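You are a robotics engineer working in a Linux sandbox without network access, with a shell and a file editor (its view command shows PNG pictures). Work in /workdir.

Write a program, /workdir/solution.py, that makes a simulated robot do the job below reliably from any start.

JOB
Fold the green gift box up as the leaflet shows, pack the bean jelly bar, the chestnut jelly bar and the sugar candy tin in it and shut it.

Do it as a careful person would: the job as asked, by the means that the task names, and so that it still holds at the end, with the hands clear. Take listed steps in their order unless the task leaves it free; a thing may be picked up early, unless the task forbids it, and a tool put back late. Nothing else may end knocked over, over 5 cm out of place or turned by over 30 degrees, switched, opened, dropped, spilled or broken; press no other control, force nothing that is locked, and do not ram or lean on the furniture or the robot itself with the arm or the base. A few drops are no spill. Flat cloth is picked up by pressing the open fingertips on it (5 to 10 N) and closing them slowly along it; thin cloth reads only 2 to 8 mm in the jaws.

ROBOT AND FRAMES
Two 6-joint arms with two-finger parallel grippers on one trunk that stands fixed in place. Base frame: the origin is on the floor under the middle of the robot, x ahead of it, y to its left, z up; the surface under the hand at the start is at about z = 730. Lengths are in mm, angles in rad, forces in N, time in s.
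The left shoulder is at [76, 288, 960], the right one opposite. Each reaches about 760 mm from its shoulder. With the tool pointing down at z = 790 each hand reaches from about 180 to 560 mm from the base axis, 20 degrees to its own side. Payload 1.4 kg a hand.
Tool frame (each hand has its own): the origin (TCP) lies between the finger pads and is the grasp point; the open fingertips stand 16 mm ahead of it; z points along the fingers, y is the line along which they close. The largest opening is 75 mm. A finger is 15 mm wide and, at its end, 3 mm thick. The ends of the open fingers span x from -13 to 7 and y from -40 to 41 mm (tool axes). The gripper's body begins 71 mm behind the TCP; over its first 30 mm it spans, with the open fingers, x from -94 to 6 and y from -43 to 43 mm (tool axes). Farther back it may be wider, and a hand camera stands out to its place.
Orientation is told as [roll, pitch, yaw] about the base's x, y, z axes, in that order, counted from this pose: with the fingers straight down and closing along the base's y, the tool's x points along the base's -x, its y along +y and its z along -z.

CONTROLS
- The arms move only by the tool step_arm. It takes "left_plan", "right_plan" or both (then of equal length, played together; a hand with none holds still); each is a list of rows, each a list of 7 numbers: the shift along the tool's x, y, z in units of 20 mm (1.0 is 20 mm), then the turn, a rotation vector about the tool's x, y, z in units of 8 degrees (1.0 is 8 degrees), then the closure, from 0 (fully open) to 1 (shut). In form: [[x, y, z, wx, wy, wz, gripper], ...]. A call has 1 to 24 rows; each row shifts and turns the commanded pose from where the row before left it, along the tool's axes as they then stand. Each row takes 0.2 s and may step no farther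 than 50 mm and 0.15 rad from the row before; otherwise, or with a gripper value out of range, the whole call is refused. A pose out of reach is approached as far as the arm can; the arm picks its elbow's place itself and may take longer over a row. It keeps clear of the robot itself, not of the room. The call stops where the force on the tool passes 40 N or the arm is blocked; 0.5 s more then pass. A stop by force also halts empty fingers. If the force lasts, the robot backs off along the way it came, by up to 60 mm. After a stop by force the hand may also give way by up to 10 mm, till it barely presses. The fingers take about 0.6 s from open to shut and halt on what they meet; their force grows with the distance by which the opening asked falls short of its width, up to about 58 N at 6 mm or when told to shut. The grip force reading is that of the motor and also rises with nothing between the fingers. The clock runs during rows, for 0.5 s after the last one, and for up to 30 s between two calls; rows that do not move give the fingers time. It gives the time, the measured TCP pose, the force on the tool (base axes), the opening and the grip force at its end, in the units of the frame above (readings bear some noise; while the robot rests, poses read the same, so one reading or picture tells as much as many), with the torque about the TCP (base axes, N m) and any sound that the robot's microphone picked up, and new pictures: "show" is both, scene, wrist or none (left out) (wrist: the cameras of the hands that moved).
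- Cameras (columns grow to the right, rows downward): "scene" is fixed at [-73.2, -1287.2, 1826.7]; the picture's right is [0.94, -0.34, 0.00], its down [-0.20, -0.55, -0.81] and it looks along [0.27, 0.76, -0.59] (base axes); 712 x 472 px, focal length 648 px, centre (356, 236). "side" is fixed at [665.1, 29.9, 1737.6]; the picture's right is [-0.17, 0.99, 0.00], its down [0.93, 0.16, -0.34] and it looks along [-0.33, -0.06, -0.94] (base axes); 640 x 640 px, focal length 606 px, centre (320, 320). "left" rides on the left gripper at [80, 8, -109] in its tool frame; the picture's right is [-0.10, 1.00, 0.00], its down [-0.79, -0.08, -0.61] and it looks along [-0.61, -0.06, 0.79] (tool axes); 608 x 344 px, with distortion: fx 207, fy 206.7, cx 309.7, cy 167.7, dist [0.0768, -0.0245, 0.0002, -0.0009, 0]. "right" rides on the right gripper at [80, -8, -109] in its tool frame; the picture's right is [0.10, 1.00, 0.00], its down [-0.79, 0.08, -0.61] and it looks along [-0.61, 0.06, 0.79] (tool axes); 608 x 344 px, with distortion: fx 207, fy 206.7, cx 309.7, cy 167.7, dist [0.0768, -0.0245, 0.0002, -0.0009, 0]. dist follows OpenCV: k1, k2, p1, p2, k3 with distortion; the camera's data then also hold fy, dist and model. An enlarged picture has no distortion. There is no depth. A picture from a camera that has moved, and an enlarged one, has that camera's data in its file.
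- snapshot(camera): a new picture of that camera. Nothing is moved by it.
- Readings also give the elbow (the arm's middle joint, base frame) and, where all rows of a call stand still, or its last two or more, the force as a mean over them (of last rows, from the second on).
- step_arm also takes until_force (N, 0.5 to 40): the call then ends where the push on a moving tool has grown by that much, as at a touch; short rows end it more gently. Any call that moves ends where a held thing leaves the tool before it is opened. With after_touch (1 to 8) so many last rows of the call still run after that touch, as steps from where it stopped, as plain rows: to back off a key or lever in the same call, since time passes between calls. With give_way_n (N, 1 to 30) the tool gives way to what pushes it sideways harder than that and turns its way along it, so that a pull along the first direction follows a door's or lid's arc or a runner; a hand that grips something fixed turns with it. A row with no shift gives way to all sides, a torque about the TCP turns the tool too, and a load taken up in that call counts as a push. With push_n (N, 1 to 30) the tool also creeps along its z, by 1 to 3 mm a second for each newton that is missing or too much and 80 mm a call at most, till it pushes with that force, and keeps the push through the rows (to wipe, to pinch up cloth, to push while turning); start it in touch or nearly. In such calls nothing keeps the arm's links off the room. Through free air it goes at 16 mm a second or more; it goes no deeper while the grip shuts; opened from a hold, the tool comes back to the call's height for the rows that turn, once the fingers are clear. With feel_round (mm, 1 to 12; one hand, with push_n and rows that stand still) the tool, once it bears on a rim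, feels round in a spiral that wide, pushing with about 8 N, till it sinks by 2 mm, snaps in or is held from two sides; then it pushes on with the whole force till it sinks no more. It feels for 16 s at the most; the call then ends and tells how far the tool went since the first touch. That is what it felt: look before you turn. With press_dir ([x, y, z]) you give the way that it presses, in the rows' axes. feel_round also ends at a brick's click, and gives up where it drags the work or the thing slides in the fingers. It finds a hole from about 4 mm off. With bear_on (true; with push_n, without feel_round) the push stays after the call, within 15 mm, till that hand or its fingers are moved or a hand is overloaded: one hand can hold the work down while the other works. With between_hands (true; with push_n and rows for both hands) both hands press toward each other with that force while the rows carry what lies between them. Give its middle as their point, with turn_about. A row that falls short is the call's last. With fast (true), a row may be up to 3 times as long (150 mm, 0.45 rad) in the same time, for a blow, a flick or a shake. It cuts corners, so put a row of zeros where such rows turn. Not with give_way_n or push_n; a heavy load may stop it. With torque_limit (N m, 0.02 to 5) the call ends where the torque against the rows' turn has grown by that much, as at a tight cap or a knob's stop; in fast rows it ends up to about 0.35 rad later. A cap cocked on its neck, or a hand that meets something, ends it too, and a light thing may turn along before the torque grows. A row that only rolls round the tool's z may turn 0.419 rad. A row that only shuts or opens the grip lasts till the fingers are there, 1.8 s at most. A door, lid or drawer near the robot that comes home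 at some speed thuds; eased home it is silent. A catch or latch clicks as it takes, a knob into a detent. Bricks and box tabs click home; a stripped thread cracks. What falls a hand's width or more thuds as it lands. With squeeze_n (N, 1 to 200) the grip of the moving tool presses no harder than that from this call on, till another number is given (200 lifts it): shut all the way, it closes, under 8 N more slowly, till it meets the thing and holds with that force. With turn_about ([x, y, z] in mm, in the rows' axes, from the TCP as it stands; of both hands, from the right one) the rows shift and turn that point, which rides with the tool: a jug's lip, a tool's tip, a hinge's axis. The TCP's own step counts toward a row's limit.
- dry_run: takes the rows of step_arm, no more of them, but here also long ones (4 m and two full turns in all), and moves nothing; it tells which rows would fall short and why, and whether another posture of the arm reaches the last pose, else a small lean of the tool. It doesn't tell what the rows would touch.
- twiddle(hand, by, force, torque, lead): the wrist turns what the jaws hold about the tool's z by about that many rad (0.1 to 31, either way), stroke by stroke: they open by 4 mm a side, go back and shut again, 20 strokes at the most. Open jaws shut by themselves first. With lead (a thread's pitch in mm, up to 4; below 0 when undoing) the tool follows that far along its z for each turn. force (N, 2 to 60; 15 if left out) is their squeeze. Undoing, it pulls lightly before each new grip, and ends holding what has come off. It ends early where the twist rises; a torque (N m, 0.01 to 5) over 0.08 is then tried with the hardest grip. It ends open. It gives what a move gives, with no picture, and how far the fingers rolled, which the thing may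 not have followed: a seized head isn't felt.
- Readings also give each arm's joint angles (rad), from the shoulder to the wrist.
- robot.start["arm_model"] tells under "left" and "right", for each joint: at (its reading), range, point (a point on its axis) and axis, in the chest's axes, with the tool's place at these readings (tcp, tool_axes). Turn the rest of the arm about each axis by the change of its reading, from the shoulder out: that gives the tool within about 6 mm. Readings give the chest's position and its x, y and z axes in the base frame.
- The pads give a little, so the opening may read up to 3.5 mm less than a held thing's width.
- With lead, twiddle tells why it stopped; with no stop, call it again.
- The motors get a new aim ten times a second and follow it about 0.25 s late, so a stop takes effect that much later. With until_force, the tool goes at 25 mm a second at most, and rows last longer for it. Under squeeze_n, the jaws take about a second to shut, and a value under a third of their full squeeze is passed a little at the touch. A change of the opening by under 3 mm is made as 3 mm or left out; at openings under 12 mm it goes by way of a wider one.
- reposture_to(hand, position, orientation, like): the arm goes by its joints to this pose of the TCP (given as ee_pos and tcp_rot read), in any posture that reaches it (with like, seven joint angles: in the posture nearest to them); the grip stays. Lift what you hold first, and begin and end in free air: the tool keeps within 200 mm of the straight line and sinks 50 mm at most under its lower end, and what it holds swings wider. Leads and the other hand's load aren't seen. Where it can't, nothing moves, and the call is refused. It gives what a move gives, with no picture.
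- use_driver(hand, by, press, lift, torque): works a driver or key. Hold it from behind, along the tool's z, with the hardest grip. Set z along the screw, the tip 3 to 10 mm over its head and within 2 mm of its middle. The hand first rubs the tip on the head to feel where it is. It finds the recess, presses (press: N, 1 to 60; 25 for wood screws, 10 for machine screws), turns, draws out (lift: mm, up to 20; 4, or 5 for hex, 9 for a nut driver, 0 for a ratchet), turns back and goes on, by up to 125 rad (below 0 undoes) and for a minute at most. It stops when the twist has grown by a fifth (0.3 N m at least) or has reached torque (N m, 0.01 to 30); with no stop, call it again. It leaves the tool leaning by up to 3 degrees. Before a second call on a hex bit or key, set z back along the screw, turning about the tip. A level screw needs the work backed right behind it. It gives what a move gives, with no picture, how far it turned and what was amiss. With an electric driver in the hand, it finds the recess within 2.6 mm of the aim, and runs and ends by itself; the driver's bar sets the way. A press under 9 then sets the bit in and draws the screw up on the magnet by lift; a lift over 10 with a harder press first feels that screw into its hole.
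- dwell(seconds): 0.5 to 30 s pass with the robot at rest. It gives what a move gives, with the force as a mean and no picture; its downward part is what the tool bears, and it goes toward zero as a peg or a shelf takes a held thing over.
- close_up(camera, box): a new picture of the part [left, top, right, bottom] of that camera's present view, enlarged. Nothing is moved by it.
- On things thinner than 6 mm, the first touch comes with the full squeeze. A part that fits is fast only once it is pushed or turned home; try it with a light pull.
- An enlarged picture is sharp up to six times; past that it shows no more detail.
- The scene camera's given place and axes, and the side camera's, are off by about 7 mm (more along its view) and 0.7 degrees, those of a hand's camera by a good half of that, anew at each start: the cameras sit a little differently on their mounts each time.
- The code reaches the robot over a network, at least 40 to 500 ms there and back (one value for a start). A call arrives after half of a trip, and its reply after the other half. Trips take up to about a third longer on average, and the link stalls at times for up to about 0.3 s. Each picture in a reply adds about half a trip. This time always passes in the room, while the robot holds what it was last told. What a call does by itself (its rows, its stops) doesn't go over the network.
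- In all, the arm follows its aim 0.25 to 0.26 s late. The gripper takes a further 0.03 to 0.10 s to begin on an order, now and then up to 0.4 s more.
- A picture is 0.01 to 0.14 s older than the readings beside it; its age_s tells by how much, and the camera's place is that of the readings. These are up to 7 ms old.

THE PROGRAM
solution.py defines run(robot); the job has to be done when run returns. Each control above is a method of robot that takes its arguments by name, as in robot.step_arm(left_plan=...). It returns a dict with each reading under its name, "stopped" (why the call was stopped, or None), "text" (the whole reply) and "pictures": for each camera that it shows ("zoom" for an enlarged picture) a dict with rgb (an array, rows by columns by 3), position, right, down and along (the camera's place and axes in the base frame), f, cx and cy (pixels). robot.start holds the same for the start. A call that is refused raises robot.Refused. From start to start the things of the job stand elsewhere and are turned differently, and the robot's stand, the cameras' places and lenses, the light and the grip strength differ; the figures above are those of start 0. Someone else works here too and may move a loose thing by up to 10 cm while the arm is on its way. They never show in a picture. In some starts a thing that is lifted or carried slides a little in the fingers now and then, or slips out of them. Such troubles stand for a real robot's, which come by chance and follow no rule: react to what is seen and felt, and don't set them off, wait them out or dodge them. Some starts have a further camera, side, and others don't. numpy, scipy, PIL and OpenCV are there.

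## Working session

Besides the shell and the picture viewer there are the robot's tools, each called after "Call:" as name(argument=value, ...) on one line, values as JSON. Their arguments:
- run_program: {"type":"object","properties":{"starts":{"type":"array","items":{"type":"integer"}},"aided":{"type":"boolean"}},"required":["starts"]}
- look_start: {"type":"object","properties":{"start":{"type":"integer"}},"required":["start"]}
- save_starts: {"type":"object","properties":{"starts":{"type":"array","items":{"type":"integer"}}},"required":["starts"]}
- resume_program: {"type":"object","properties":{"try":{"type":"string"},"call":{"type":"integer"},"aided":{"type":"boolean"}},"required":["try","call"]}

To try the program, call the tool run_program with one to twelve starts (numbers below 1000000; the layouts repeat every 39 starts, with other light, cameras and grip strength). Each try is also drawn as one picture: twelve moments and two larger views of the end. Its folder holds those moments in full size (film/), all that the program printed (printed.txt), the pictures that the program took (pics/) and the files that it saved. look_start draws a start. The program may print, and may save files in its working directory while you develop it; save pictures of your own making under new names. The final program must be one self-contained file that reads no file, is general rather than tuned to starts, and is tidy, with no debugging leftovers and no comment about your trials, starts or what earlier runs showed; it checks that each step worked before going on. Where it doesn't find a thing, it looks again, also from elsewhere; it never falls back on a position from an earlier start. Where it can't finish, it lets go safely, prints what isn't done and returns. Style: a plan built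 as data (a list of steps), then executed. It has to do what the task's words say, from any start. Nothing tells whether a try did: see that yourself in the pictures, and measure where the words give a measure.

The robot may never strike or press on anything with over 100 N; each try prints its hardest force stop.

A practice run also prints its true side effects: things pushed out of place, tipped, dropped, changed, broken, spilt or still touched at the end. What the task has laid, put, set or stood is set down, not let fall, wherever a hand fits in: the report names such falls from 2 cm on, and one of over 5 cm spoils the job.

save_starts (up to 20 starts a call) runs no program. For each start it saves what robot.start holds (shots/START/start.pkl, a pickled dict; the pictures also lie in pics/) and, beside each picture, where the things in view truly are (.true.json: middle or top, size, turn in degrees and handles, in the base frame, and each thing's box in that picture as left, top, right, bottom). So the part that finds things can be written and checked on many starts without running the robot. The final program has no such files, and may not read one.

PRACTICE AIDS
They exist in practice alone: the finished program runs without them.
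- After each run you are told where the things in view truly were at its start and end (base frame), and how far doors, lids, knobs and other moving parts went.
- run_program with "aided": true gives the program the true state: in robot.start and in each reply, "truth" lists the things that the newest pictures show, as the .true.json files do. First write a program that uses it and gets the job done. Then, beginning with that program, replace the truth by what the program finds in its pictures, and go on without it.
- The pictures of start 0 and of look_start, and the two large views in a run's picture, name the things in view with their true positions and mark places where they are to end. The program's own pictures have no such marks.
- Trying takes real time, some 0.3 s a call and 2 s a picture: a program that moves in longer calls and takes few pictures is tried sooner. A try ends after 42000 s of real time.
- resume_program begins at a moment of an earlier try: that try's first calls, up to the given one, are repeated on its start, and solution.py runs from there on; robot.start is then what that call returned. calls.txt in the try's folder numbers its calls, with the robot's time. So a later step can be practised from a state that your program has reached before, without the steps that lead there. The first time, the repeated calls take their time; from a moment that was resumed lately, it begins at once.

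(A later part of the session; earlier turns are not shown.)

```bash
cd /workdir && cat src/f_rig.py src/g_bench.py
```

```text
# ---------------------------------------------------------------- moving and looking

class Halted(Exception):
    """A move was cut short."""


# A place for a point of the tool, with the tool's axes, the jaws' gap and the force to push with.
Aim = namedtuple("Aim", "place axes gap force point")


def aim(base, place, yaw=0.0, lean=(0, 0), gap=0.0, force=(0, 0, 0), finger=0):
    """An aim given in the frame base; lean tips the wrist toward its x and y, finger picks a pad by its side."""
    axes = turn(np.radians([-lean[1], lean[0], 0])) @ rz(yaw) @ DOWN
    return Aim(carry(base, place), base[:3, :3] @ axes, gap, base[:3, :3] @ vec(*force), TIP + (0, finger * gap / 2, 0))


def tool_frame(target):
    return frame(target.place - target.axes @ target.point, target.axes)


def blend(a, b, t):
    mixed = Aim(*(x + (y - x) * t for x, y in zip(a, b)))
    angles = [Rotation.from_matrix(target.axes @ DOWN).as_euler("XYZ") for target in (a, b)]
    return mixed._replace(axes=Rotation.from_euler("XYZ", angles[0] + (angles[1] - angles[0]) * t).as_matrix() @ DOWN)


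def raised(target, height):
    """The same aim without its push, at least that high over the table."""
    return target._replace(place=vec(*target.place[:2], max(target.place[2], TABLE + height)), force=np.zeros(3))


def through(target, place):
    """The same pose, with its force acting through another place."""
    return target._replace(place=place, point=target.point + (place - target.place) @ target.axes)


WORLD = frame((0, 0, TABLE))


class Rig:
    """The robot, moved by where its hands truly are."""

    def __init__(self, robot):
        self.robot, self.reply = robot, robot.start
        self.arms = {hand: Arm(hand, robot.start) for hand in HANDS}
        self.aims = {hand: self.reached(hand) for hand in HANDS}
        self.clicks = 0

    def joints(self, hand):
        return backward(hand, read_frame(self.reply, hand))

    def tool(self, hand):
        return self.arms[hand].tool(self.joints(hand))

    def gap(self, hand):
        return float(np.clip(self.reply[hand + "_grip_width"], 0, JAWS))

    def reached(self, hand):
        T = self.tool(hand)
        return Aim(carry(T, TIP), T[:3, :3], self.gap(hand), np.zeros(3), TIP)

    def eased(self, hand, target):
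        """The target, leaned as little as it takes to bring it within the arm's reach."""
        leans = [(0, 0)] + [(size * x, size * y) for size in range(5, 41, 5) for x, y in ((-1, 0), (0, 1), (0, -1), (1, 0))]
        options = (target._replace(axes=turn(np.radians([-y, x, 0])) @ target.axes) for x, y in leans)
        return next((option for option in options if self.room(hand, option) > 1), target)

    def room(self, hand, target):
        return self.arms[hand].room(tool_frame(target), target.force, target.point)

    def bulk(self, hand, target):
        """The room that an arm takes up at that aim, but for the fingertips."""
        arm, T, points = self.arms[hand], tool_frame(target), hand_cloud(round(target.gap))
        links = arm_cloud(hand, arm.motors(T, target.force, target.point))
        return np.vstack([carry(T, points[points[:, 2] < -10]), links])

    def clearance(self, paths):
        """How near the arms come to each other between the first and the last but one of these aims."""
        nearest = 30
        for stage, t in product(range(len(next(iter(paths.values()))) - 2), np.linspace(0.15, 0.85, 6)):
            left, right = (self.bulk(hand, blend(*paths[hand][stage:stage + 2], t) if hand in paths else self.aims[hand]) for hand in HANDS)
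            nearest = min(nearest, cKDTree(left).query(right, distance_upper_bound=30)[0].min())
        return round(nearest)

    def posture(self, hand, place, force, obstacles):
        """The easiest way for the shut fingers to press on a place while the hand keeps clear of the obstacles."""
        tree = cKDTree(obstacles)

        def merit(yaw, lean):
            target = aim(frame(), place, yaw, lean, 0, force)
            points = self.bulk(hand, target)
            clear = min(tree.query(points, distance_upper_bound=25)[0].min(), points[:, 2].min() - TABLE, 25)
            return min(clear - 10, 3 * self.room(hand, target)) + clear / 5 - np.hypot(*lean) / 8 - abs(yaw) / 40, target

        s = HANDS[hand]
        choices = product(s * np.arange(-90, 61, 30), product((-20, -10, 0, 10), s * np.arange(0, 41, 10)))
        return best(merit(*choice) for choice in choices)[1]

    def row_count(self, hand, a, b, speed):
        swing = np.abs(backward(hand, tool_frame(b)) - backward(hand, tool_frame(a)))
        seconds = max(np.linalg.norm(b.place - a.place) / speed,
                      np.linalg.norm(rotvec(a.axes.T @ b.axes)) / 0.6, swing[5] / 0.6, swing[:3].max() / 0.7,
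                      np.linalg.norm(b.force - a.force) / 15, abs(b.gap - a.gap) / (2 * speed))
        return max(1, int(np.ceil(seconds / 0.2)))

    def rows(self, hand, targets):
        arm, rows = self.arms[hand], []
        before = arm.motors(tool_frame(self.aims[hand]), self.aims[hand].force, self.aims[hand].point)
        for target in targets:
            q = arm.motors(tool_frame(target), target.force, target.point)
            arm.heading = np.clip(arm.heading + (q - before) / FRICTION, -1, 1)
            step = inverse(arm.command) @ forward(hand, q + FRICTION * arm.heading)
            shift, twist = step[:3, 3], rotvec(step[:3, :3])
            shift *= min(1, 49 / (np.linalg.norm(shift) + 1e-9))
            twist *= min(1, 0.148 / (np.linalg.norm(twist) + 1e-9))
            rows.append(np.r_[shift / 20, np.degrees(twist) / 8, np.clip(1 - target.gap / JAWS, 0, 1)].tolist())
            arm.command, before = arm.command @ frame(shift, turn(twist)), q
        return rows

    def move(self, paths, speed=120.0, carrying=False, **options):
        """Take each hand through its aims, together; card that slides out of the jaws does not end the move."""
        tracks = {hand: [] for hand in paths}
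        for stage in zip(*paths.values()):
            starts = [tracks[hand][-1] if tracks[hand] else self.aims[hand] for hand in paths]
            count = max(self.row_count(*leg, speed) for leg in zip(paths, starts, stage))
            for hand, a, b in zip(paths, starts, stage):
                tracks[hand] += [blend(a, b, (k + 1) / count) for k in range(count)]
        length, done, restarts = len(next(iter(tracks.values()))), 0, 0
        while done < length:
            count = int(np.ceil((length - done) / np.ceil((length - done) / 21)))
            stop = self.play({hand: track[done:done + count] for hand, track in tracks.items()}, options)
            if stop:
                restarts += 1
                if carrying or restarts > 3 or "held thing" not in stop:
                    raise Halted(stop)
                count = int(np.clip(int(re.search(r"row (\d+)", stop)[1]) - 2, 0, count - 1))
                self.aims.update({hand: track[done + count] for hand, track in tracks.items()})
            done += count

    def play(self, tracks, options):
        """Send one call's worth of aims; returns why it was cut short, if it was."""
        plans = {}
        for hand, track in tracks.items():
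            targets = [blend(self.aims[hand], track[0], 0.35)] + track
            targets[-1:] = [blend(targets[-2], targets[-1], t) for t in (0.6, 0.9, 1)]
            plans[hand + "_plan"] = self.rows(hand, targets)
            self.aims[hand] = targets[-1]
        try:
            self.reply = self.robot.step_arm(**plans, **options)
        except self.robot.Refused as refusal:
            self.reply = {**self.reply, "text": "", "stopped": str(refusal)}
        self.clicks += "click" in self.reply["text"]
        short = sum(float(mm) + 100 * float(rad) for mm, rad in re.findall(r"short by ([\d.]+) mm and ([\d.]+) rad", self.reply["text"]))
        stop = self.reply["stopped"] or ("a pose was out of reach" if short > 25 else None)
        for hand in tracks:
            self.arms[hand].adrift |= bool(stop or short)
            if stop:
                self.arms[hand].command = read_frame(self.reply, hand)
        return stop

    def anchor(self, hand):
        """In free air, make the robot's own command equal to the one that is kept here."""
        arm = self.arms[hand]
        if arm.adrift:
            angles = Rotation.from_matrix(arm.command[:3, :3] @ DOWN).as_euler("xyz")
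            try:
                self.reply = self.robot.reposture_to(hand=hand, position=arm.command[:3, 3].tolist(),
                                                     orientation=angles.tolist(), like=self.reply[hand + "_joint angles"])
                arm.adrift = False
            except self.robot.Refused:
                pass

    def wait(self, seconds):
        self.reply = self.robot.dwell(seconds=seconds)
        self.clicks += "click" in self.reply["text"]

    def view(self, hand, margin=3):
        """A picture from that hand's camera, with the hands masked."""
        arm = self.arms[hand]
        view = View(self.robot.snapshot(camera=hand)["pictures"][hand])
        view.hand, view.joints = hand, backward(hand, view.camera @ inverse(arm.read_mount))
        view.camera = arm.tool(view.joints) @ arm.mount()
        for other in HANDS:
            own = other == hand
            pieces = hand_pieces(self.gap(other)) + ([] if own else [corners((-20, 100), (-22, 22), (-150, -95))])
            for piece in pieces:
                view.hide(carry(arm.tool(view.joints) if own else self.tool(other), piece), margin if own else 2 * margin)
        if self.aims[hand].force.any():
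            view.doubt = 3 * view.doubt
        return view


# ---------------------------------------------------------------- the workplace

OTHER = {"left": "right", "right": "left"}
PARKED = ((340, 270, 190), 0, (5, 20))
OVERVIEW = [((300, 190, 170), 0, (28, 0)), PARKED]
LOOKOUTS = [((400, 70, 175), -20, (0, 0)), ((400, 400, 175), 20, (0, 0)), ((480, 220, 175), -75, (-12, 0)),
            ((300, 400, 175), 0, (25, 0)), *OVERVIEW, ((330, -30, 175), -30, (15, 0)), ((520, 330, 175), 0, (-25, 0))]
SURVEY = [((0, 100, 130), 0, (15, 10)), ((-20, 70, 100), -75, (0, -5)),
          ((20, -10, 90), -15, (-20, 30)), ((-10, 50, 100), 55, (5, 25))]


def patch(us, vs):
    return corners(np.linspace(*us, 40), np.linspace(*vs, 40), [0])


# A place where the box is worked on. Its x is given against that of the table's front edge, so that the flaps on the
# near side lie either well on the table or well over its edge. The fingers need the area of the table, the hands
# need the room; to find it in front of the leaflet, the place may go back, go right and turn by the leeway.
Station = namedtuple("Station", "fronts xs y yaw area room leeway")
STATIONS = [
    Station((256, 275, 276, 290, 325, 380), (386, 405, 376, 386, 392, 430), 76, -76, patch((-190, 115), (-158, 158)),
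            vec((80, 120, 0), (-20, 246, 100), (-51, 247, 105), (-111, 212, 88), (-142, 184, 85)), (35, 130, 0)),
    Station((262, 275, 276, 292, 350, 380), (418, 431, 403, 418, 418, 445), 92, -103,
            np.vstack([patch((-100, 215), (-142, 142)), patch((215, 322), (-10, 72))]),
            vec((12, 148, 98), (-60, 85, 0)), (35, 100, 0)),
    Station((262, 275, 276, 292, 350, 380), (418, 431, 403, 418, 418, 445), 92, -103, patch((-100, 250), (-115, 115)),
            vec((-60, 85, 0), (-184, 136, 106), (-250, 136, 117)), (40, 60, 24)),
]


def sided(hand, base, place, yaw, lean):
    """An aim with open jaws, written for the left hand and mirrored for the right one."""
    s = HANDS[hand]
    return aim(base, vec(*place) * (1, s, 1), s * yaw, (lean[0], s * lean[1]), JAWS)


class Workplace:
    """What is known of the table and the things on it, and the moves that find it out."""

    def __init__(self, robot):
        self.rig = Rig(robot)
        self.box, self.folds, self.sweets = None, dict(FLAT), {}
        self.front = self.right = self.leaflet = None
        self.stations, self.in_sight = [], False

    @property
    def bench(self):
        """The working frame: under the middle of the floor panel, x toward the left side, y toward the front wall."""
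        return level(self.box) @ frame(R=rz(90))

    def at(self, *place_and_posture):
        return aim(self.bench, *place_and_posture)

    def move(self, speed, options=None, **paths):
        self.rig.move(paths, speed, **(options or {}))

    def headroom(self):
        return max(75, blank_cloud(frame(), self.folds)[:, 2].max() + 30)

    def travel(self, **targets):
        """Go up, across above the card and down to the targets, swinging as wide as keeps the hands apart."""
        def route(width):
            paths = {}
            for hand, target in targets.items():
                start, end = (raised(via, self.headroom()) for via in (self.rig.aims[hand], target))
                wide = [via._replace(place=blend(start, end, t).place + (0, width * HANDS[hand], 0))
                        for via, t in ((start, 0.1), (end, 0.9))] if width else [blend(start, end, 0.5)]
                paths[hand] = [self.rig.eased(hand, via) for via in (start, *wide, end, target)]
            return self.rig.clearance(paths), paths

        routes = []
        for width in (0, 30, 60, 100, 150):
            routes.append(route(width))
            if routes[-1][0] > 14:
                break
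        self.move(160, **best(routes)[1])

    def park(self, *hands):
        targets = {hand: sided(hand, WORLD, *PARKED) for hand in hands}
        away = {hand: target for hand, target in targets.items() if not np.allclose(target.place, self.rig.aims[hand].place)}
        if away:
            self.travel(**away)
        for hand in hands:
            self.rig.anchor(hand)

    def let_go(self):
        """Open the jaws a little and take both hands straight up and away."""
        for _ in range(3):
            self.rig.aims = {hand: self.rig.reached(hand) for hand in HANDS}
            loose = {hand: target._replace(gap=min(JAWS, target.gap + 10)) for hand, target in self.rig.aims.items()}
            try:
                self.move(50, {"squeeze_n": 200}, **{hand: [target, self.rig.eased(hand, raised(target, 70))]
                                                     for hand, target in loose.items()})
                return self.park(*HANDS)
            except Halted:
                continue

    def survey(self):
        """Find the flat blank, use it as a target to learn where the hands truly are, and map the table."""
        rig, views = self.rig, []
        for lookout in OVERVIEW:
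            self.travel(**{hand: sided(hand, WORLD, *lookout) for hand in HANDS})
            views += [rig.view(hand, 10) for hand in HANDS]
        sightings = list(filter(None, (sight_blank(view, search_blank(view)) for view in views)))
        seen = [level(view.camera @ inverse(relative)) for view, relative, _ in sightings[:1]]
        middle = frame(np.clip(carry(seen[0] if seen else WORLD, (30, 0, 0)), (370, -70, TABLE), (430, 70, TABLE)))
        for hand in HANDS:
            for lookout in SURVEY:
                self.move(160, **{hand: [rig.eased(hand, sided(hand, middle, *lookout))]})
                view = rig.view(hand, 10)
                views.append(view)
                sightings += filter(None, [sight_blank(view, seen) or sight_blank(view, search_blank(view))])
            self.park(hand)
        if min(sum(view.hand == hand for view, _, _ in sightings) for hand in HANDS) < 4:
            return
        view, relative, _ = sightings[0]
        box, _ = calibrate(rig.arms, sightings, level(view.camera @ inverse(relative)), [])
        groups = [[view for view in views if view.hand == hand] for hand in HANDS]
        for _ in range(2):
            marks = [(group[0], finger_marks(rig.arms[group[0].hand], group)) for group in groups]
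            box, misfit = calibrate(rig.arms, sightings, box, marks)
        rig.aims = {hand: rig.reached(hand) for hand in HANDS}
        if misfit.max() < 12:
            for view in views:
                view.camera = rig.arms[view.hand].tool(view.joints) @ rig.arms[view.hand].mount()
            self.box, self.in_sight = box, True
            self.notice(views)
            self.front, self.right = find_table(views)
            self.leaflet = find_leaflet([view for group in groups for view in group[:3]], box)
            self.stations = [self.settled(station) for station in STATIONS]

    def surveyed(self):
        return self.box is not None

    def settled(self, station):
        """The box's pose at a station, drawn back from the leaflet as far as it takes."""
        def merit(back, right, twist):
            pose = on_table(np.interp(self.front, station.fronts, station.xs) - back, station.y - right, station.yaw + twist)
            return min(leaflet_gap(self.leaflet, carry(pose, station.room)), 16) - (back + right + twist) / 15, pose

        return best(merit(*shift) for shift in product(*(np.linspace(0, limit, 9) for limit in station.leeway)))[1]

    def notice(self, views):
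        """Note the sweets that these views show in new places."""
        for name, sweet in SWEETS.items():
            pose = find_sweet(views, sweet)
            if pose is not None and (name not in self.sweets or np.linalg.norm((pose - self.sweets[name])[:2, 3]) > 15):
                self.sweets[name] = pose

    def look(self, hands, guesses=()):
        """Measure the box anew from these hands; guesses are the ways in which its folds may have changed."""
        views = [self.rig.view(hand) for hand in hands]
        fit = track_blank(views, self.box, self.folds, guesses)
        self.in_sight = trusted(fit)
        if self.in_sight:
            self.box, self.folds = fit.box, fit.folds
        self.notice(views)

    def tour(self):
        """Take the hands in turn to each place that overlooks a part of the table."""
        for lookout, hand in product(LOOKOUTS, HANDS):
            target = self.rig.eased(hand, sided(hand, WORLD, *lookout))
            if leaflet_gap(self.leaflet, self.rig.bulk(hand, target)) > 25:
                self.park(OTHER[hand])
                self.travel(**{hand: target})
                yield hand

    def watch(self, y=0.0, guesses=()):
        """Lift both hands over that part of the box and measure it; look round for it if it is not there."""
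        base = frame(np.clip(carry(self.bench, (0, y, 0)), (350, -70, TABLE), (425, 100, TABLE)))
        height = max(155, self.headroom() + 25)
        self.travel(**{hand: sided(hand, base, (-15 * HANDS[hand], 85, height), 0, (10, 14)) for hand in HANDS})
        for hand in HANDS:
            self.rig.anchor(hand)
        self.look(HANDS, guesses)
        lookouts = self.tour()
        while not self.in_sight and (hand := next(lookouts, None)):
            self.look([hand], guesses)

    def seek(self, name):
        """Look round the table till that sweet shows."""
        for hand in self.tour():
            self.notice([self.rig.view(hand)])
            if name in self.sweets:
                break

    def knows(self, name):
        return name in self.sweets
```

```bash
cd /workdir && cat src/i_fold.py
```

```text
# ---------------------------------------------------------------- folding

# A line on the table in the bench frame, with the hand that works across it and how that hand is turned.
Line = namedtuple("Line", "hand point outward yaw tilt")
# A hand's path; steer, if given, yields it piece by piece, according to where the hand has got to.
Stroke = namedtuple("Stroke", "path speed hold steer", defaults=[0, None])


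def underside(radius, fold):
    """A point under a flap that is folded so far, as out from its crease + up * 1j."""
    return (radius - 0.5j * CARD) * cis(fold) + 0.5j * CARD


class Job(Packer):
    def bent(self, name, least):
        return self.folds[name] >= least

    def stationed(self, index, tolerance):
        """Whether the box lies at that station, to within so many mm and half as many degrees."""
        offset = inverse(self.stations[index]) @ self.box
        return np.hypot(offset[0, 3] / 2, offset[1, 3]) < tolerance and abs(yaw_of(offset)) < tolerance / 2

    def overhangs(self, line, length):
        """Whether an edge so far out from the line juts out over the table's."""
        return carry(self.bench, vec(*line.point, 0) + length * vec(*line.outward, 0))[0] < self.front

    def liftable(self, line, name, length):
        """Whether a finger can get under that flap."""
        return self.bent(name, 6) or self.overhangs(line, length)

    def lid_lifted(self):
        """Whether a finger can get under the lid's flap."""
        return carry(panel_frames(frame(), self.folds)["lid flap"], (241, 0, 0))[2] > 8

    def place(self, index, wall):
        """Bring the box nearer to that station: by the wall if it stands, else by its face."""
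        poses = between(level(self.box), self.stations[index])
        if self.bent("right side", 70):
            self.alone(wall.hand, self.handling(wall, [[pose @ inverse(poses[0]) for pose in poses]]))
        else:
            poses = poses[:len(poses) // 2 + 1] if len(poses) > 9 else poses
            self.slide(poses)
        self.box = poses[-1]

    def slide(self, poses):
        """With a fingertip of each hand on the flat blank, slide and turn it through these poses."""
        paths = {}
        for hand, spot in zip(HANDS, slide_spots(poses, self.front)):
            places = np.array([carry(pose, spot) for pose in poses]) - (0, 0, TABLE)
            drags = 2.2 * unit(np.gradient(places, axis=0) + 1e-6)
            paths[hand] = [self.rig.eased(hand, aim(WORLD, place, 0, (-5, 18 * HANDS[hand]), 0, drag + (0, 0, -5)))
                           for place, drag in zip(places, drags)]
        self.travel(**{hand: raised(path[0], 12) for hand, path in paths.items()})
        self.move(40, **{hand: [path[0]._replace(force=vec(0, 0, -5))] for hand, path in paths.items()})
        self.move(60, **paths)
        self.move(40, **{hand: [path[-1]._replace(force=vec(0, 0, -5)), raised(path[-1], 12)] for hand, path in paths.items()})

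    def work(self, hand, strokes, spot, shapes=(), press=18, before=0):
        """Pin the card at spot with the other hand while this one makes its strokes, so many of them before the pin is set."""
        rig, holder = self.rig, OTHER[hand]
        strokes = [stroke._replace(path=[rig.eased(hand, target) for target in stroke.path]) for stroke in strokes]
        arm = [rig.bulk(hand, target) for stroke in strokes for target in stroke.path[::2] + stroke.path[-1:]]
        card = [blank_cloud(*shape) for shape in [(self.box, self.folds), *shapes][before:]]
        card += [] if self.leaflet is None else [carry(self.leaflet, LEAFLET)]
        place = carry(self.bench, (*spot, CARD)[:3])
        press = min(press, SHOULDER_TORQUE / np.linalg.norm(place[:2] - SHOULDERS[holder]))
        lift = 35 if before else 14
        pin = rig.posture(holder, place, -press * UP, np.vstack(arm + [points - lift * UP for points in (arm[0], arm[-1])] + card))
        touch, above = raised(pin, 0), raised(pin, place[2] - TABLE + lift)
        self.travel(**{hand: strokes[0].path[0], holder: above})
        for k, (path, speed, hold, steer) in enumerate(strokes):
            if k == before:
                self.move(50, **{holder: [touch, pin]})
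            for piece in steer() if steer else [path]:
                counter = [pin._replace(force=vec(*-0.55 * target.force[:2], -press)) if k >= before else above for target in piece]
                self.move(speed, **{hand: [rig.eased(hand, target) for target in piece], holder: counter})
            if hold:
                rig.wait(hold)
        self.move(50, **{holder: [touch, above]})

    def pad(self, line, place, lean, gap, force=0j, finger=1):
        """An aim for the outer (1) or inner (-1) finger pad; place and force are given as out from the line + up * 1j."""
        outward = vec(*line.outward, 0)
        side = finger * np.sign(rz(line.yaw)[:, 1] @ outward)
        return self.at(vec(*line.point, place.imag) + place.real * outward, line.yaw,
                       (lean * outward - line.tilt * rz(line.yaw)[:, 0])[:2], gap, force.real * outward + force.imag * UP, side)

    def heave(self, line, length, spot, angle, bite):
        """Pin a lying flap and lift the far edge of the blank by friction, so that the flap's crease takes a set."""
        jutting = self.overhangs(line, length)

        def pose(fold, inward, onward, clear=0.0):
            lean = 8 - 0.6 * fold
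            force = complex(-inward, max(onward, 0) if jutting else onward) * cis(fold)
            return self.pad(line, underside(length + clear, fold) - 7 * jutting * cis(90 - lean), lean, 64, force)

        load = 0.2 + 200 / length
        hinge = about(carry(self.bench, (*line.point, 0)), turn(self.bench[:3, :3] @ np.cross((*line.outward, 0), UP) * np.radians(angle)))
        self.work(line.hand, [
            Stroke([raised(pose(0, 0, 0, 6), 12), pose(0, 0, -3, 4), pose(0, bite + 1, -4), pose(0, bite, -3)], 40),
            Stroke([pose(fold, bite, load * min(1, fold / 13)) for fold in (0.3, 1, 3, *np.linspace(8, angle, 6))], 45),
            Stroke([pose(2 * angle / 3, bite, load), pose(angle / 3, bite, 0), pose(angle / 3, 0, 0), pose(angle / 3, 0, 0, 20)], 80),
        ], spot, [(hinge @ self.box, self.folds)])

    def alone(self, hand, strokes):
        """Make strokes with one hand while the other stays out of the way."""
        self.park(OTHER[hand])
        self.travel(**{hand: self.rig.eased(hand, strokes[0].path[0])})
        for path, speed, hold, _ in strokes:
            self.move(speed, **{hand: [self.rig.eased(hand, target) for target in path]})
            if hold:
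                self.rig.wait(hold)

    def handling(self, wall, legs, follow=1.0):
        """Strokes that pinch a standing wall, take it through each leg's motions and let go."""
        def pose(motion, gap, height=20):
            target = self.pad(wall, height * 1j, 0, gap, finger=0)
            return target._replace(place=carry(motion, target.place), axes=turn(follow * rotvec(motion[:3, :3])) @ target.axes)

        still, shut, last = frame(), CARD - 2.2, legs[-1][-1]
        return ([Stroke([pose(still, 44, 55), pose(still, 44), pose(still, shut)], 50, 0.5)]
                + [Stroke([pose(motion, shut) for motion in leg], 60, 0.5) for leg in legs]
                + [Stroke([pose(last, 30), pose(last, 30, 60)], 70)])

    def rock(self, wall, name, spot, angle, follow=0.7):
        """Tip the box by a standing wall over the crease of a flap that stays down, so that the crease takes a set."""
        pivot, axis = carry(self.box, PANELS[name][1]), -self.box[:3, :3] @ np.radians(PANELS[name][2])
        legs = [[about(pivot, turn(tip * axis)) for tip in tips] for tips in (np.linspace(0, angle, 6), np.linspace(angle, 5, 4))]
        self.work(wall.hand, self.handling(wall, legs, follow), spot, [(legs[0][-1] @ self.box, self.folds)], 14)

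    def sweep(self, line, name, length, torque, spot, end, hold=0, scoop=15, gap=64):
        """Put a finger, leaning by scoop, under a flap that stands off the table and fold the flap to end."""
        lifted = name == "lid flap" and self.folds[name] < 15
        start, overlap, floor = 18 if lifted else self.folds[name], max(13, length / 8), 3.5
        if self.overhangs(line, length):
            scoop, floor = 25, -12

        def pose(fold, clear=0.0, load=1.0, ground=floor):
            lean = np.interp(fold, (20, 75), (scoop, 15))
            lever = np.interp(fold, (75 - lean, 90 - lean), (length, length - overlap))
            slant = cis(max(fold, 90 - lean))
            tip = underside(length, fold)
            tip -= min((tip.imag - ground) / slant.imag, overlap) * slant
            rise = min(90 - fold, lean + 10)
            force = load * torque / (lever * cis(fold + rise).imag)
            return self.pad(line, tip + clear, lean, gap, -force * cis(-rise))

        def miss(target):
            offset = self.bench[:3, :3].T @ (carry(self.rig.tool(line.hand), target.point) - target.place)
            return complex(offset[:2] @ line.outward, offset[2])

        def steer():
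            ground = floor + 0.5 + (np.clip(miss(entry).imag, -3, 4) if grounded else 0)
            fold, load, folds = start, 0.75, np.arange(start, 181, 2)
            for _ in range(16):
                goal = min(end, fold + 20)
                yield [pose(part, 0, load, ground) for part in (fold + 3, (fold + goal) / 2, goal)]
                fold = min(folds, key=lambda part: abs(miss(pose(part, 0, 0, ground))))
                load = np.clip(load + (goal - fold) * min(length, 60) ** 2 / (1500 * torque), 0.2, 2.2)
                if fold > end - 4:
                    break

        back, away, entry = min(end, 100), scoop * 2 / 3, pose(start, 0 if lifted else 6, 0)
        grounded = floor > 0 and entry.place[2] < TABLE + 4
        self.work(line.hand, [
            Stroke([raised(pose(start, away + 2, 0), 14), pose(start, away, 0, floor + 3.5), entry._replace(force=-2 * grounded * UP)], 40),
            Stroke([pose(fold) for fold in np.linspace(start, end, 20)], max(30, length / 3), hold, steer),
            Stroke([pose(fold, 0, load) for fold, load in zip(np.linspace(end, back, 4), (0.5, 0.4, 0.3, 0.2))]
                   + [pose(back - 25, 8, 0), raised(pose(back - 25, 12, 0), length + 15)], 60),
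        ], spot, [(self.box, {**self.folds, "back wall": 0, name: fold}) for fold in (min(end, 90), end)], before=int(lifted))

    def tuck(self, hand, name, spot, end, hold=0):
        """Swing a standing ear inward, pushing low on it with the flat or the back of the shut fingers."""
        u, v = np.sign(PANELS[name][1][:2])
        upright = {**self.folds, PANELS[name][0]: 86}

        def pose(most, fold, clear=0.0, force=1.1):
            T = inverse(self.bench) @ panel_frames(self.box, {**upright, name: fold})[name]
            outward = unit(vec(*-T[:2, 2], 0))
            yaw = HANDS[hand] * np.clip(v * (fold - 90), 0, most)
            back, flat = rz(yaw).T[:2]
            place = carry(T, (u * 94, v * 94, 0)) + outward * (7 * abs(outward @ back) + 3.5 * abs(outward @ flat) + clear)
            return self.at(place, yaw, (3 * outward + 12 * (outward @ flat) * flat)[:2], 0, -force * outward)

        start = self.folds[name]
        most = max((65, 55, 45, 35), key=lambda most: min(self.rig.room(hand, pose(most, start)), 0))
        self.work(hand, [
            Stroke([pose(most, start - 15, 12, 0)] + [pose(most, fold) for fold in np.linspace(start, end, 17)], 40, hold),
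            Stroke([pose(most, end - 20, 0, 0.7), pose(most, 100, 0, 0), pose(most, 80, 4, 0), raised(pose(most, 80, 6, 0), 60)], 60),
        ], spot, [(self.box, {**self.folds, name: end})], 14)

    def roll(self, line, spot):
        """Raise the front wall, bend the inner wall over it with one finger and pinch it home against the other."""
        wall, bend = self.folds["front wall"], self.folds["wall top"] + self.folds["inner wall"]

        def pose(wall, bend, push, clear=0.0):
            way, top = wall + bend, underside(40.9, wall)
            lean = np.interp(way, (60, 130, 180, 210), (35, 20, 18, 0))
            edge = 40.9 * cis(wall) + 6.9 * cis(wall + min(0.8 * bend, 90)) + underside(39.4, way)
            tip = edge - min(13, edge.imag - 3) * cis(max(way, 101 - lean)) + np.interp(way, (120, 180), (3, 0)) + clear
            gap = np.interp(bend, (0, 30, 80, 120), (-6, 10, 6, 0)) + (top - tip).real / cis(lean).real
            force = push * cis(90 + max(way, 90))
            return self.pad(line, tip, lean, max(gap, 0), complex(min(force.real, 0), force.imag), -1)

        def astride(gap, outer=CARD / 2, force=0j):
            return self.pad(line, outer - gap + 9j, 0, gap, force, -1)

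        rise = [pose(wall, bend, 0, 12), pose(wall, bend, 0)] + [pose(fold, bend, 1) for fold in np.linspace(wall + 12, 90, 8)]
        over = [pose(90, 12, 2.5), pose(90, 26, 4.5), pose(90, 45, 5.2), pose(90, 60, 5.6), pose(90, 75, 6), pose(90, 90, 7)]
        ease = [pose(86, 70, 2), pose(80, 50, 0)]
        down = [pose(86, 75, 3.5), pose(88, 90, 6), pose(88, 100, 7), pose(89, 115, 7.5), pose(90, 130, 8.5)]
        self.work(line.hand, [Stroke(rise + over, 40), Stroke(ease, 30), Stroke(down + [astride(28, force=-8j), astride(24, force=-2j)], 25)],
                  spot, [(self.box, {**self.folds, "front wall": 90, "wall top": top}) for top in (45, 90)])
        self.park(OTHER[line.hand])
        self.move(20, **{line.hand: [astride(6, -0.5), astride(6, -0.5), astride(11)]})
        self.seat(line, False)

    def seat(self, line, afresh=True):
        """Pinch the rolled wall while the other hand presses on its crown, then open the pinch: the tabs click home."""
        rig, hand, presser = self.rig, line.hand, OTHER[line.hand]

        def astride(gap, outer, force=0j):
            return self.pad(line._replace(point=(45, line.point[1])), outer - gap + 12j, 0, gap, force, -1)

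        place = carry(self.bench, (np.clip(self.front + 24 - self.bench[0, 3], -62, -25), 52, 46))
        force = min(20, SHOULDER_TORQUE / np.linalg.norm(place[:2] - SHOULDERS[presser]))
        pinch, wide = astride(6, -0.5), astride(26, 6.5)
        press = rig.posture(presser, place, -force * UP, np.vstack([rig.bulk(hand, target) for target in (pinch, raised(wide, 56))]))
        if afresh:
            self.travel(**{hand: raised(wide, 56), presser: raised(press, 58)})
            self.move(40, **{hand: [wide, pinch]})
        else:
            self.move(40, **{hand: [astride(11, CARD / 2), pinch]})
            self.travel(**{presser: raised(press, 58)})
        for _ in range(3):
            self.move(40, {"squeeze_n": 6}, **{hand: [pinch] * 3})
            self.move(40, **{presser: [raised(press, 0), press, press]})
            self.move(40, **{hand: [pinch._replace(force=-10 * UP)] * 4})
            self.move(40, {"squeeze_n": 200}, **{hand: [pinch, wide]})
            if rig.clicks:
                break
            self.move(40, **{presser: [raised(press, 50)]})
        self.move(60, **{hand: [raised(wide, 60)], presser: [raised(press, 60)]})
        if rig.clicks:
            crown = self.at((max(-30, self.front + 30 - self.bench[0, 3]), 51.5, 45), 0, (0, 0), 0, (0, 0, -22))
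            self.alone(hand, [Stroke([raised(crown, 58), raised(crown, 0), crown], 40, 8),
                              Stroke([raised(crown, 0), raised(crown, 60)], 60)])

    def rolled(self):
        return self.folds["front wall"] > 70 and self.folds["wall top"] + self.folds["inner wall"] > 135

    def seated(self):
        return self.rig.clicks > 0

    def shut(self, line):
        """Lower the lid with one finger while the next backs the box; the other hand pins the box, then tucks the flap in."""
        hand, helper = line.hand, OTHER[line.hand]
        wall, lid, flap = (self.folds[name] for name in ("back wall", "lid", "lid flap"))

        def on_lid(wall, lid, push, clear=0.0):
            way = wall + lid
            overlap, slant = np.interp(way, (50, 80, 135), (16, 20, 48.7)), cis(max(way, 68))
            tip = 40.8 * cis(wall) + underside(108.7, way) - overlap * slant + np.interp(way, (120, 155), (3, 0))
            return self.pad(line, tip + clear, 37, 68, push * slant * cis(108), -1)

        def astride(lid, push, backing=0.0):
            target = self.pad(line, 2.3 + 30j, 34 - 0.9 * (lid - 66), 68, complex(-backing, -push))
            return through(target, self.pad(line, -57 + 30j, 0, 0).place)

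        def on_flap(lid, fold, push, clear=0.0):
            way = 90 + lid + fold
            tip = 40.8j + 108.7 * cis(90 + lid) + underside(21, way) - (clear + 1.5) * cis(way + 90)
            return self.pad(line, tip, -52, 0, push * cis(way + 95), 0)

        def pin(push=0.0):
            return self.pad(line, -114.5 + 45j, -42, 0, push + 0.7 - 15j, 0)

        swing = ([on_lid(wall, lid, 0, 20)] + [on_lid(fold, lid + 5, 1.3) for fold in np.linspace(wall, 90, 7)]
                 + [on_lid(90, fold, 3.2) for fold in np.linspace(lid + 12, 63, 9)])
        self.travel(**{hand: swing[0], helper: raised(pin(), 58)})
        self.move(30, **{helper: [raised(pin(), 0), pin()]})
        self.move(55, **{hand: swing, helper: [pin(np.linalg.norm(target.force[:2])) for target in swing]})
        aside = [raised(pin(), 47), self.pad(line, -144 + 52j, -52, 0, 0j, 0), self.pad(line, -142 + 90j, -52, 0, 0j, 0), on_flap(62, flap, 0, 6)]
        self.move(40, **{hand: [astride(62, 1.6)] * 4, helper: aside})
        tuck = [[(62, flap, 0.6), (62, flap + 8, 1.5), (62, 80, 2.7), (62, 92, 3.8)], [(62, 102, 4.2), (63, 110, 4.4)], [(69, 108, 4.2), (76, 104, 4)]]
        for part in tuck:
            targets = [on_flap(*stage) for stage in part]
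            self.move(15, **{helper: targets, hand: [astride(stage[0], np.interp(stage[0], (62, 69), (0.8, 3.5)), 0.85 * np.linalg.norm(target.force[:2]))
                                                     for stage, target in zip(part, targets)]})
        self.move(20, **{helper: [on_flap(76, 95, 0), on_flap(74, 80, 0, 25)], hand: [astride(79, 5)] * 2})
        self.move(20, **{hand: [astride(85, 7), astride(90, 12)]})
        self.rig.wait(10)
        self.move(20, **{hand: [astride(90, 6), astride(90, 3), astride(90, 0), astride(78, 0)]})
        self.move(40, **{hand: [self.pad(line, 8 + 75j, 20, 68)]})

    def is_shut(self):
        return self.folds["back wall"] + self.folds["lid"] > 172
```

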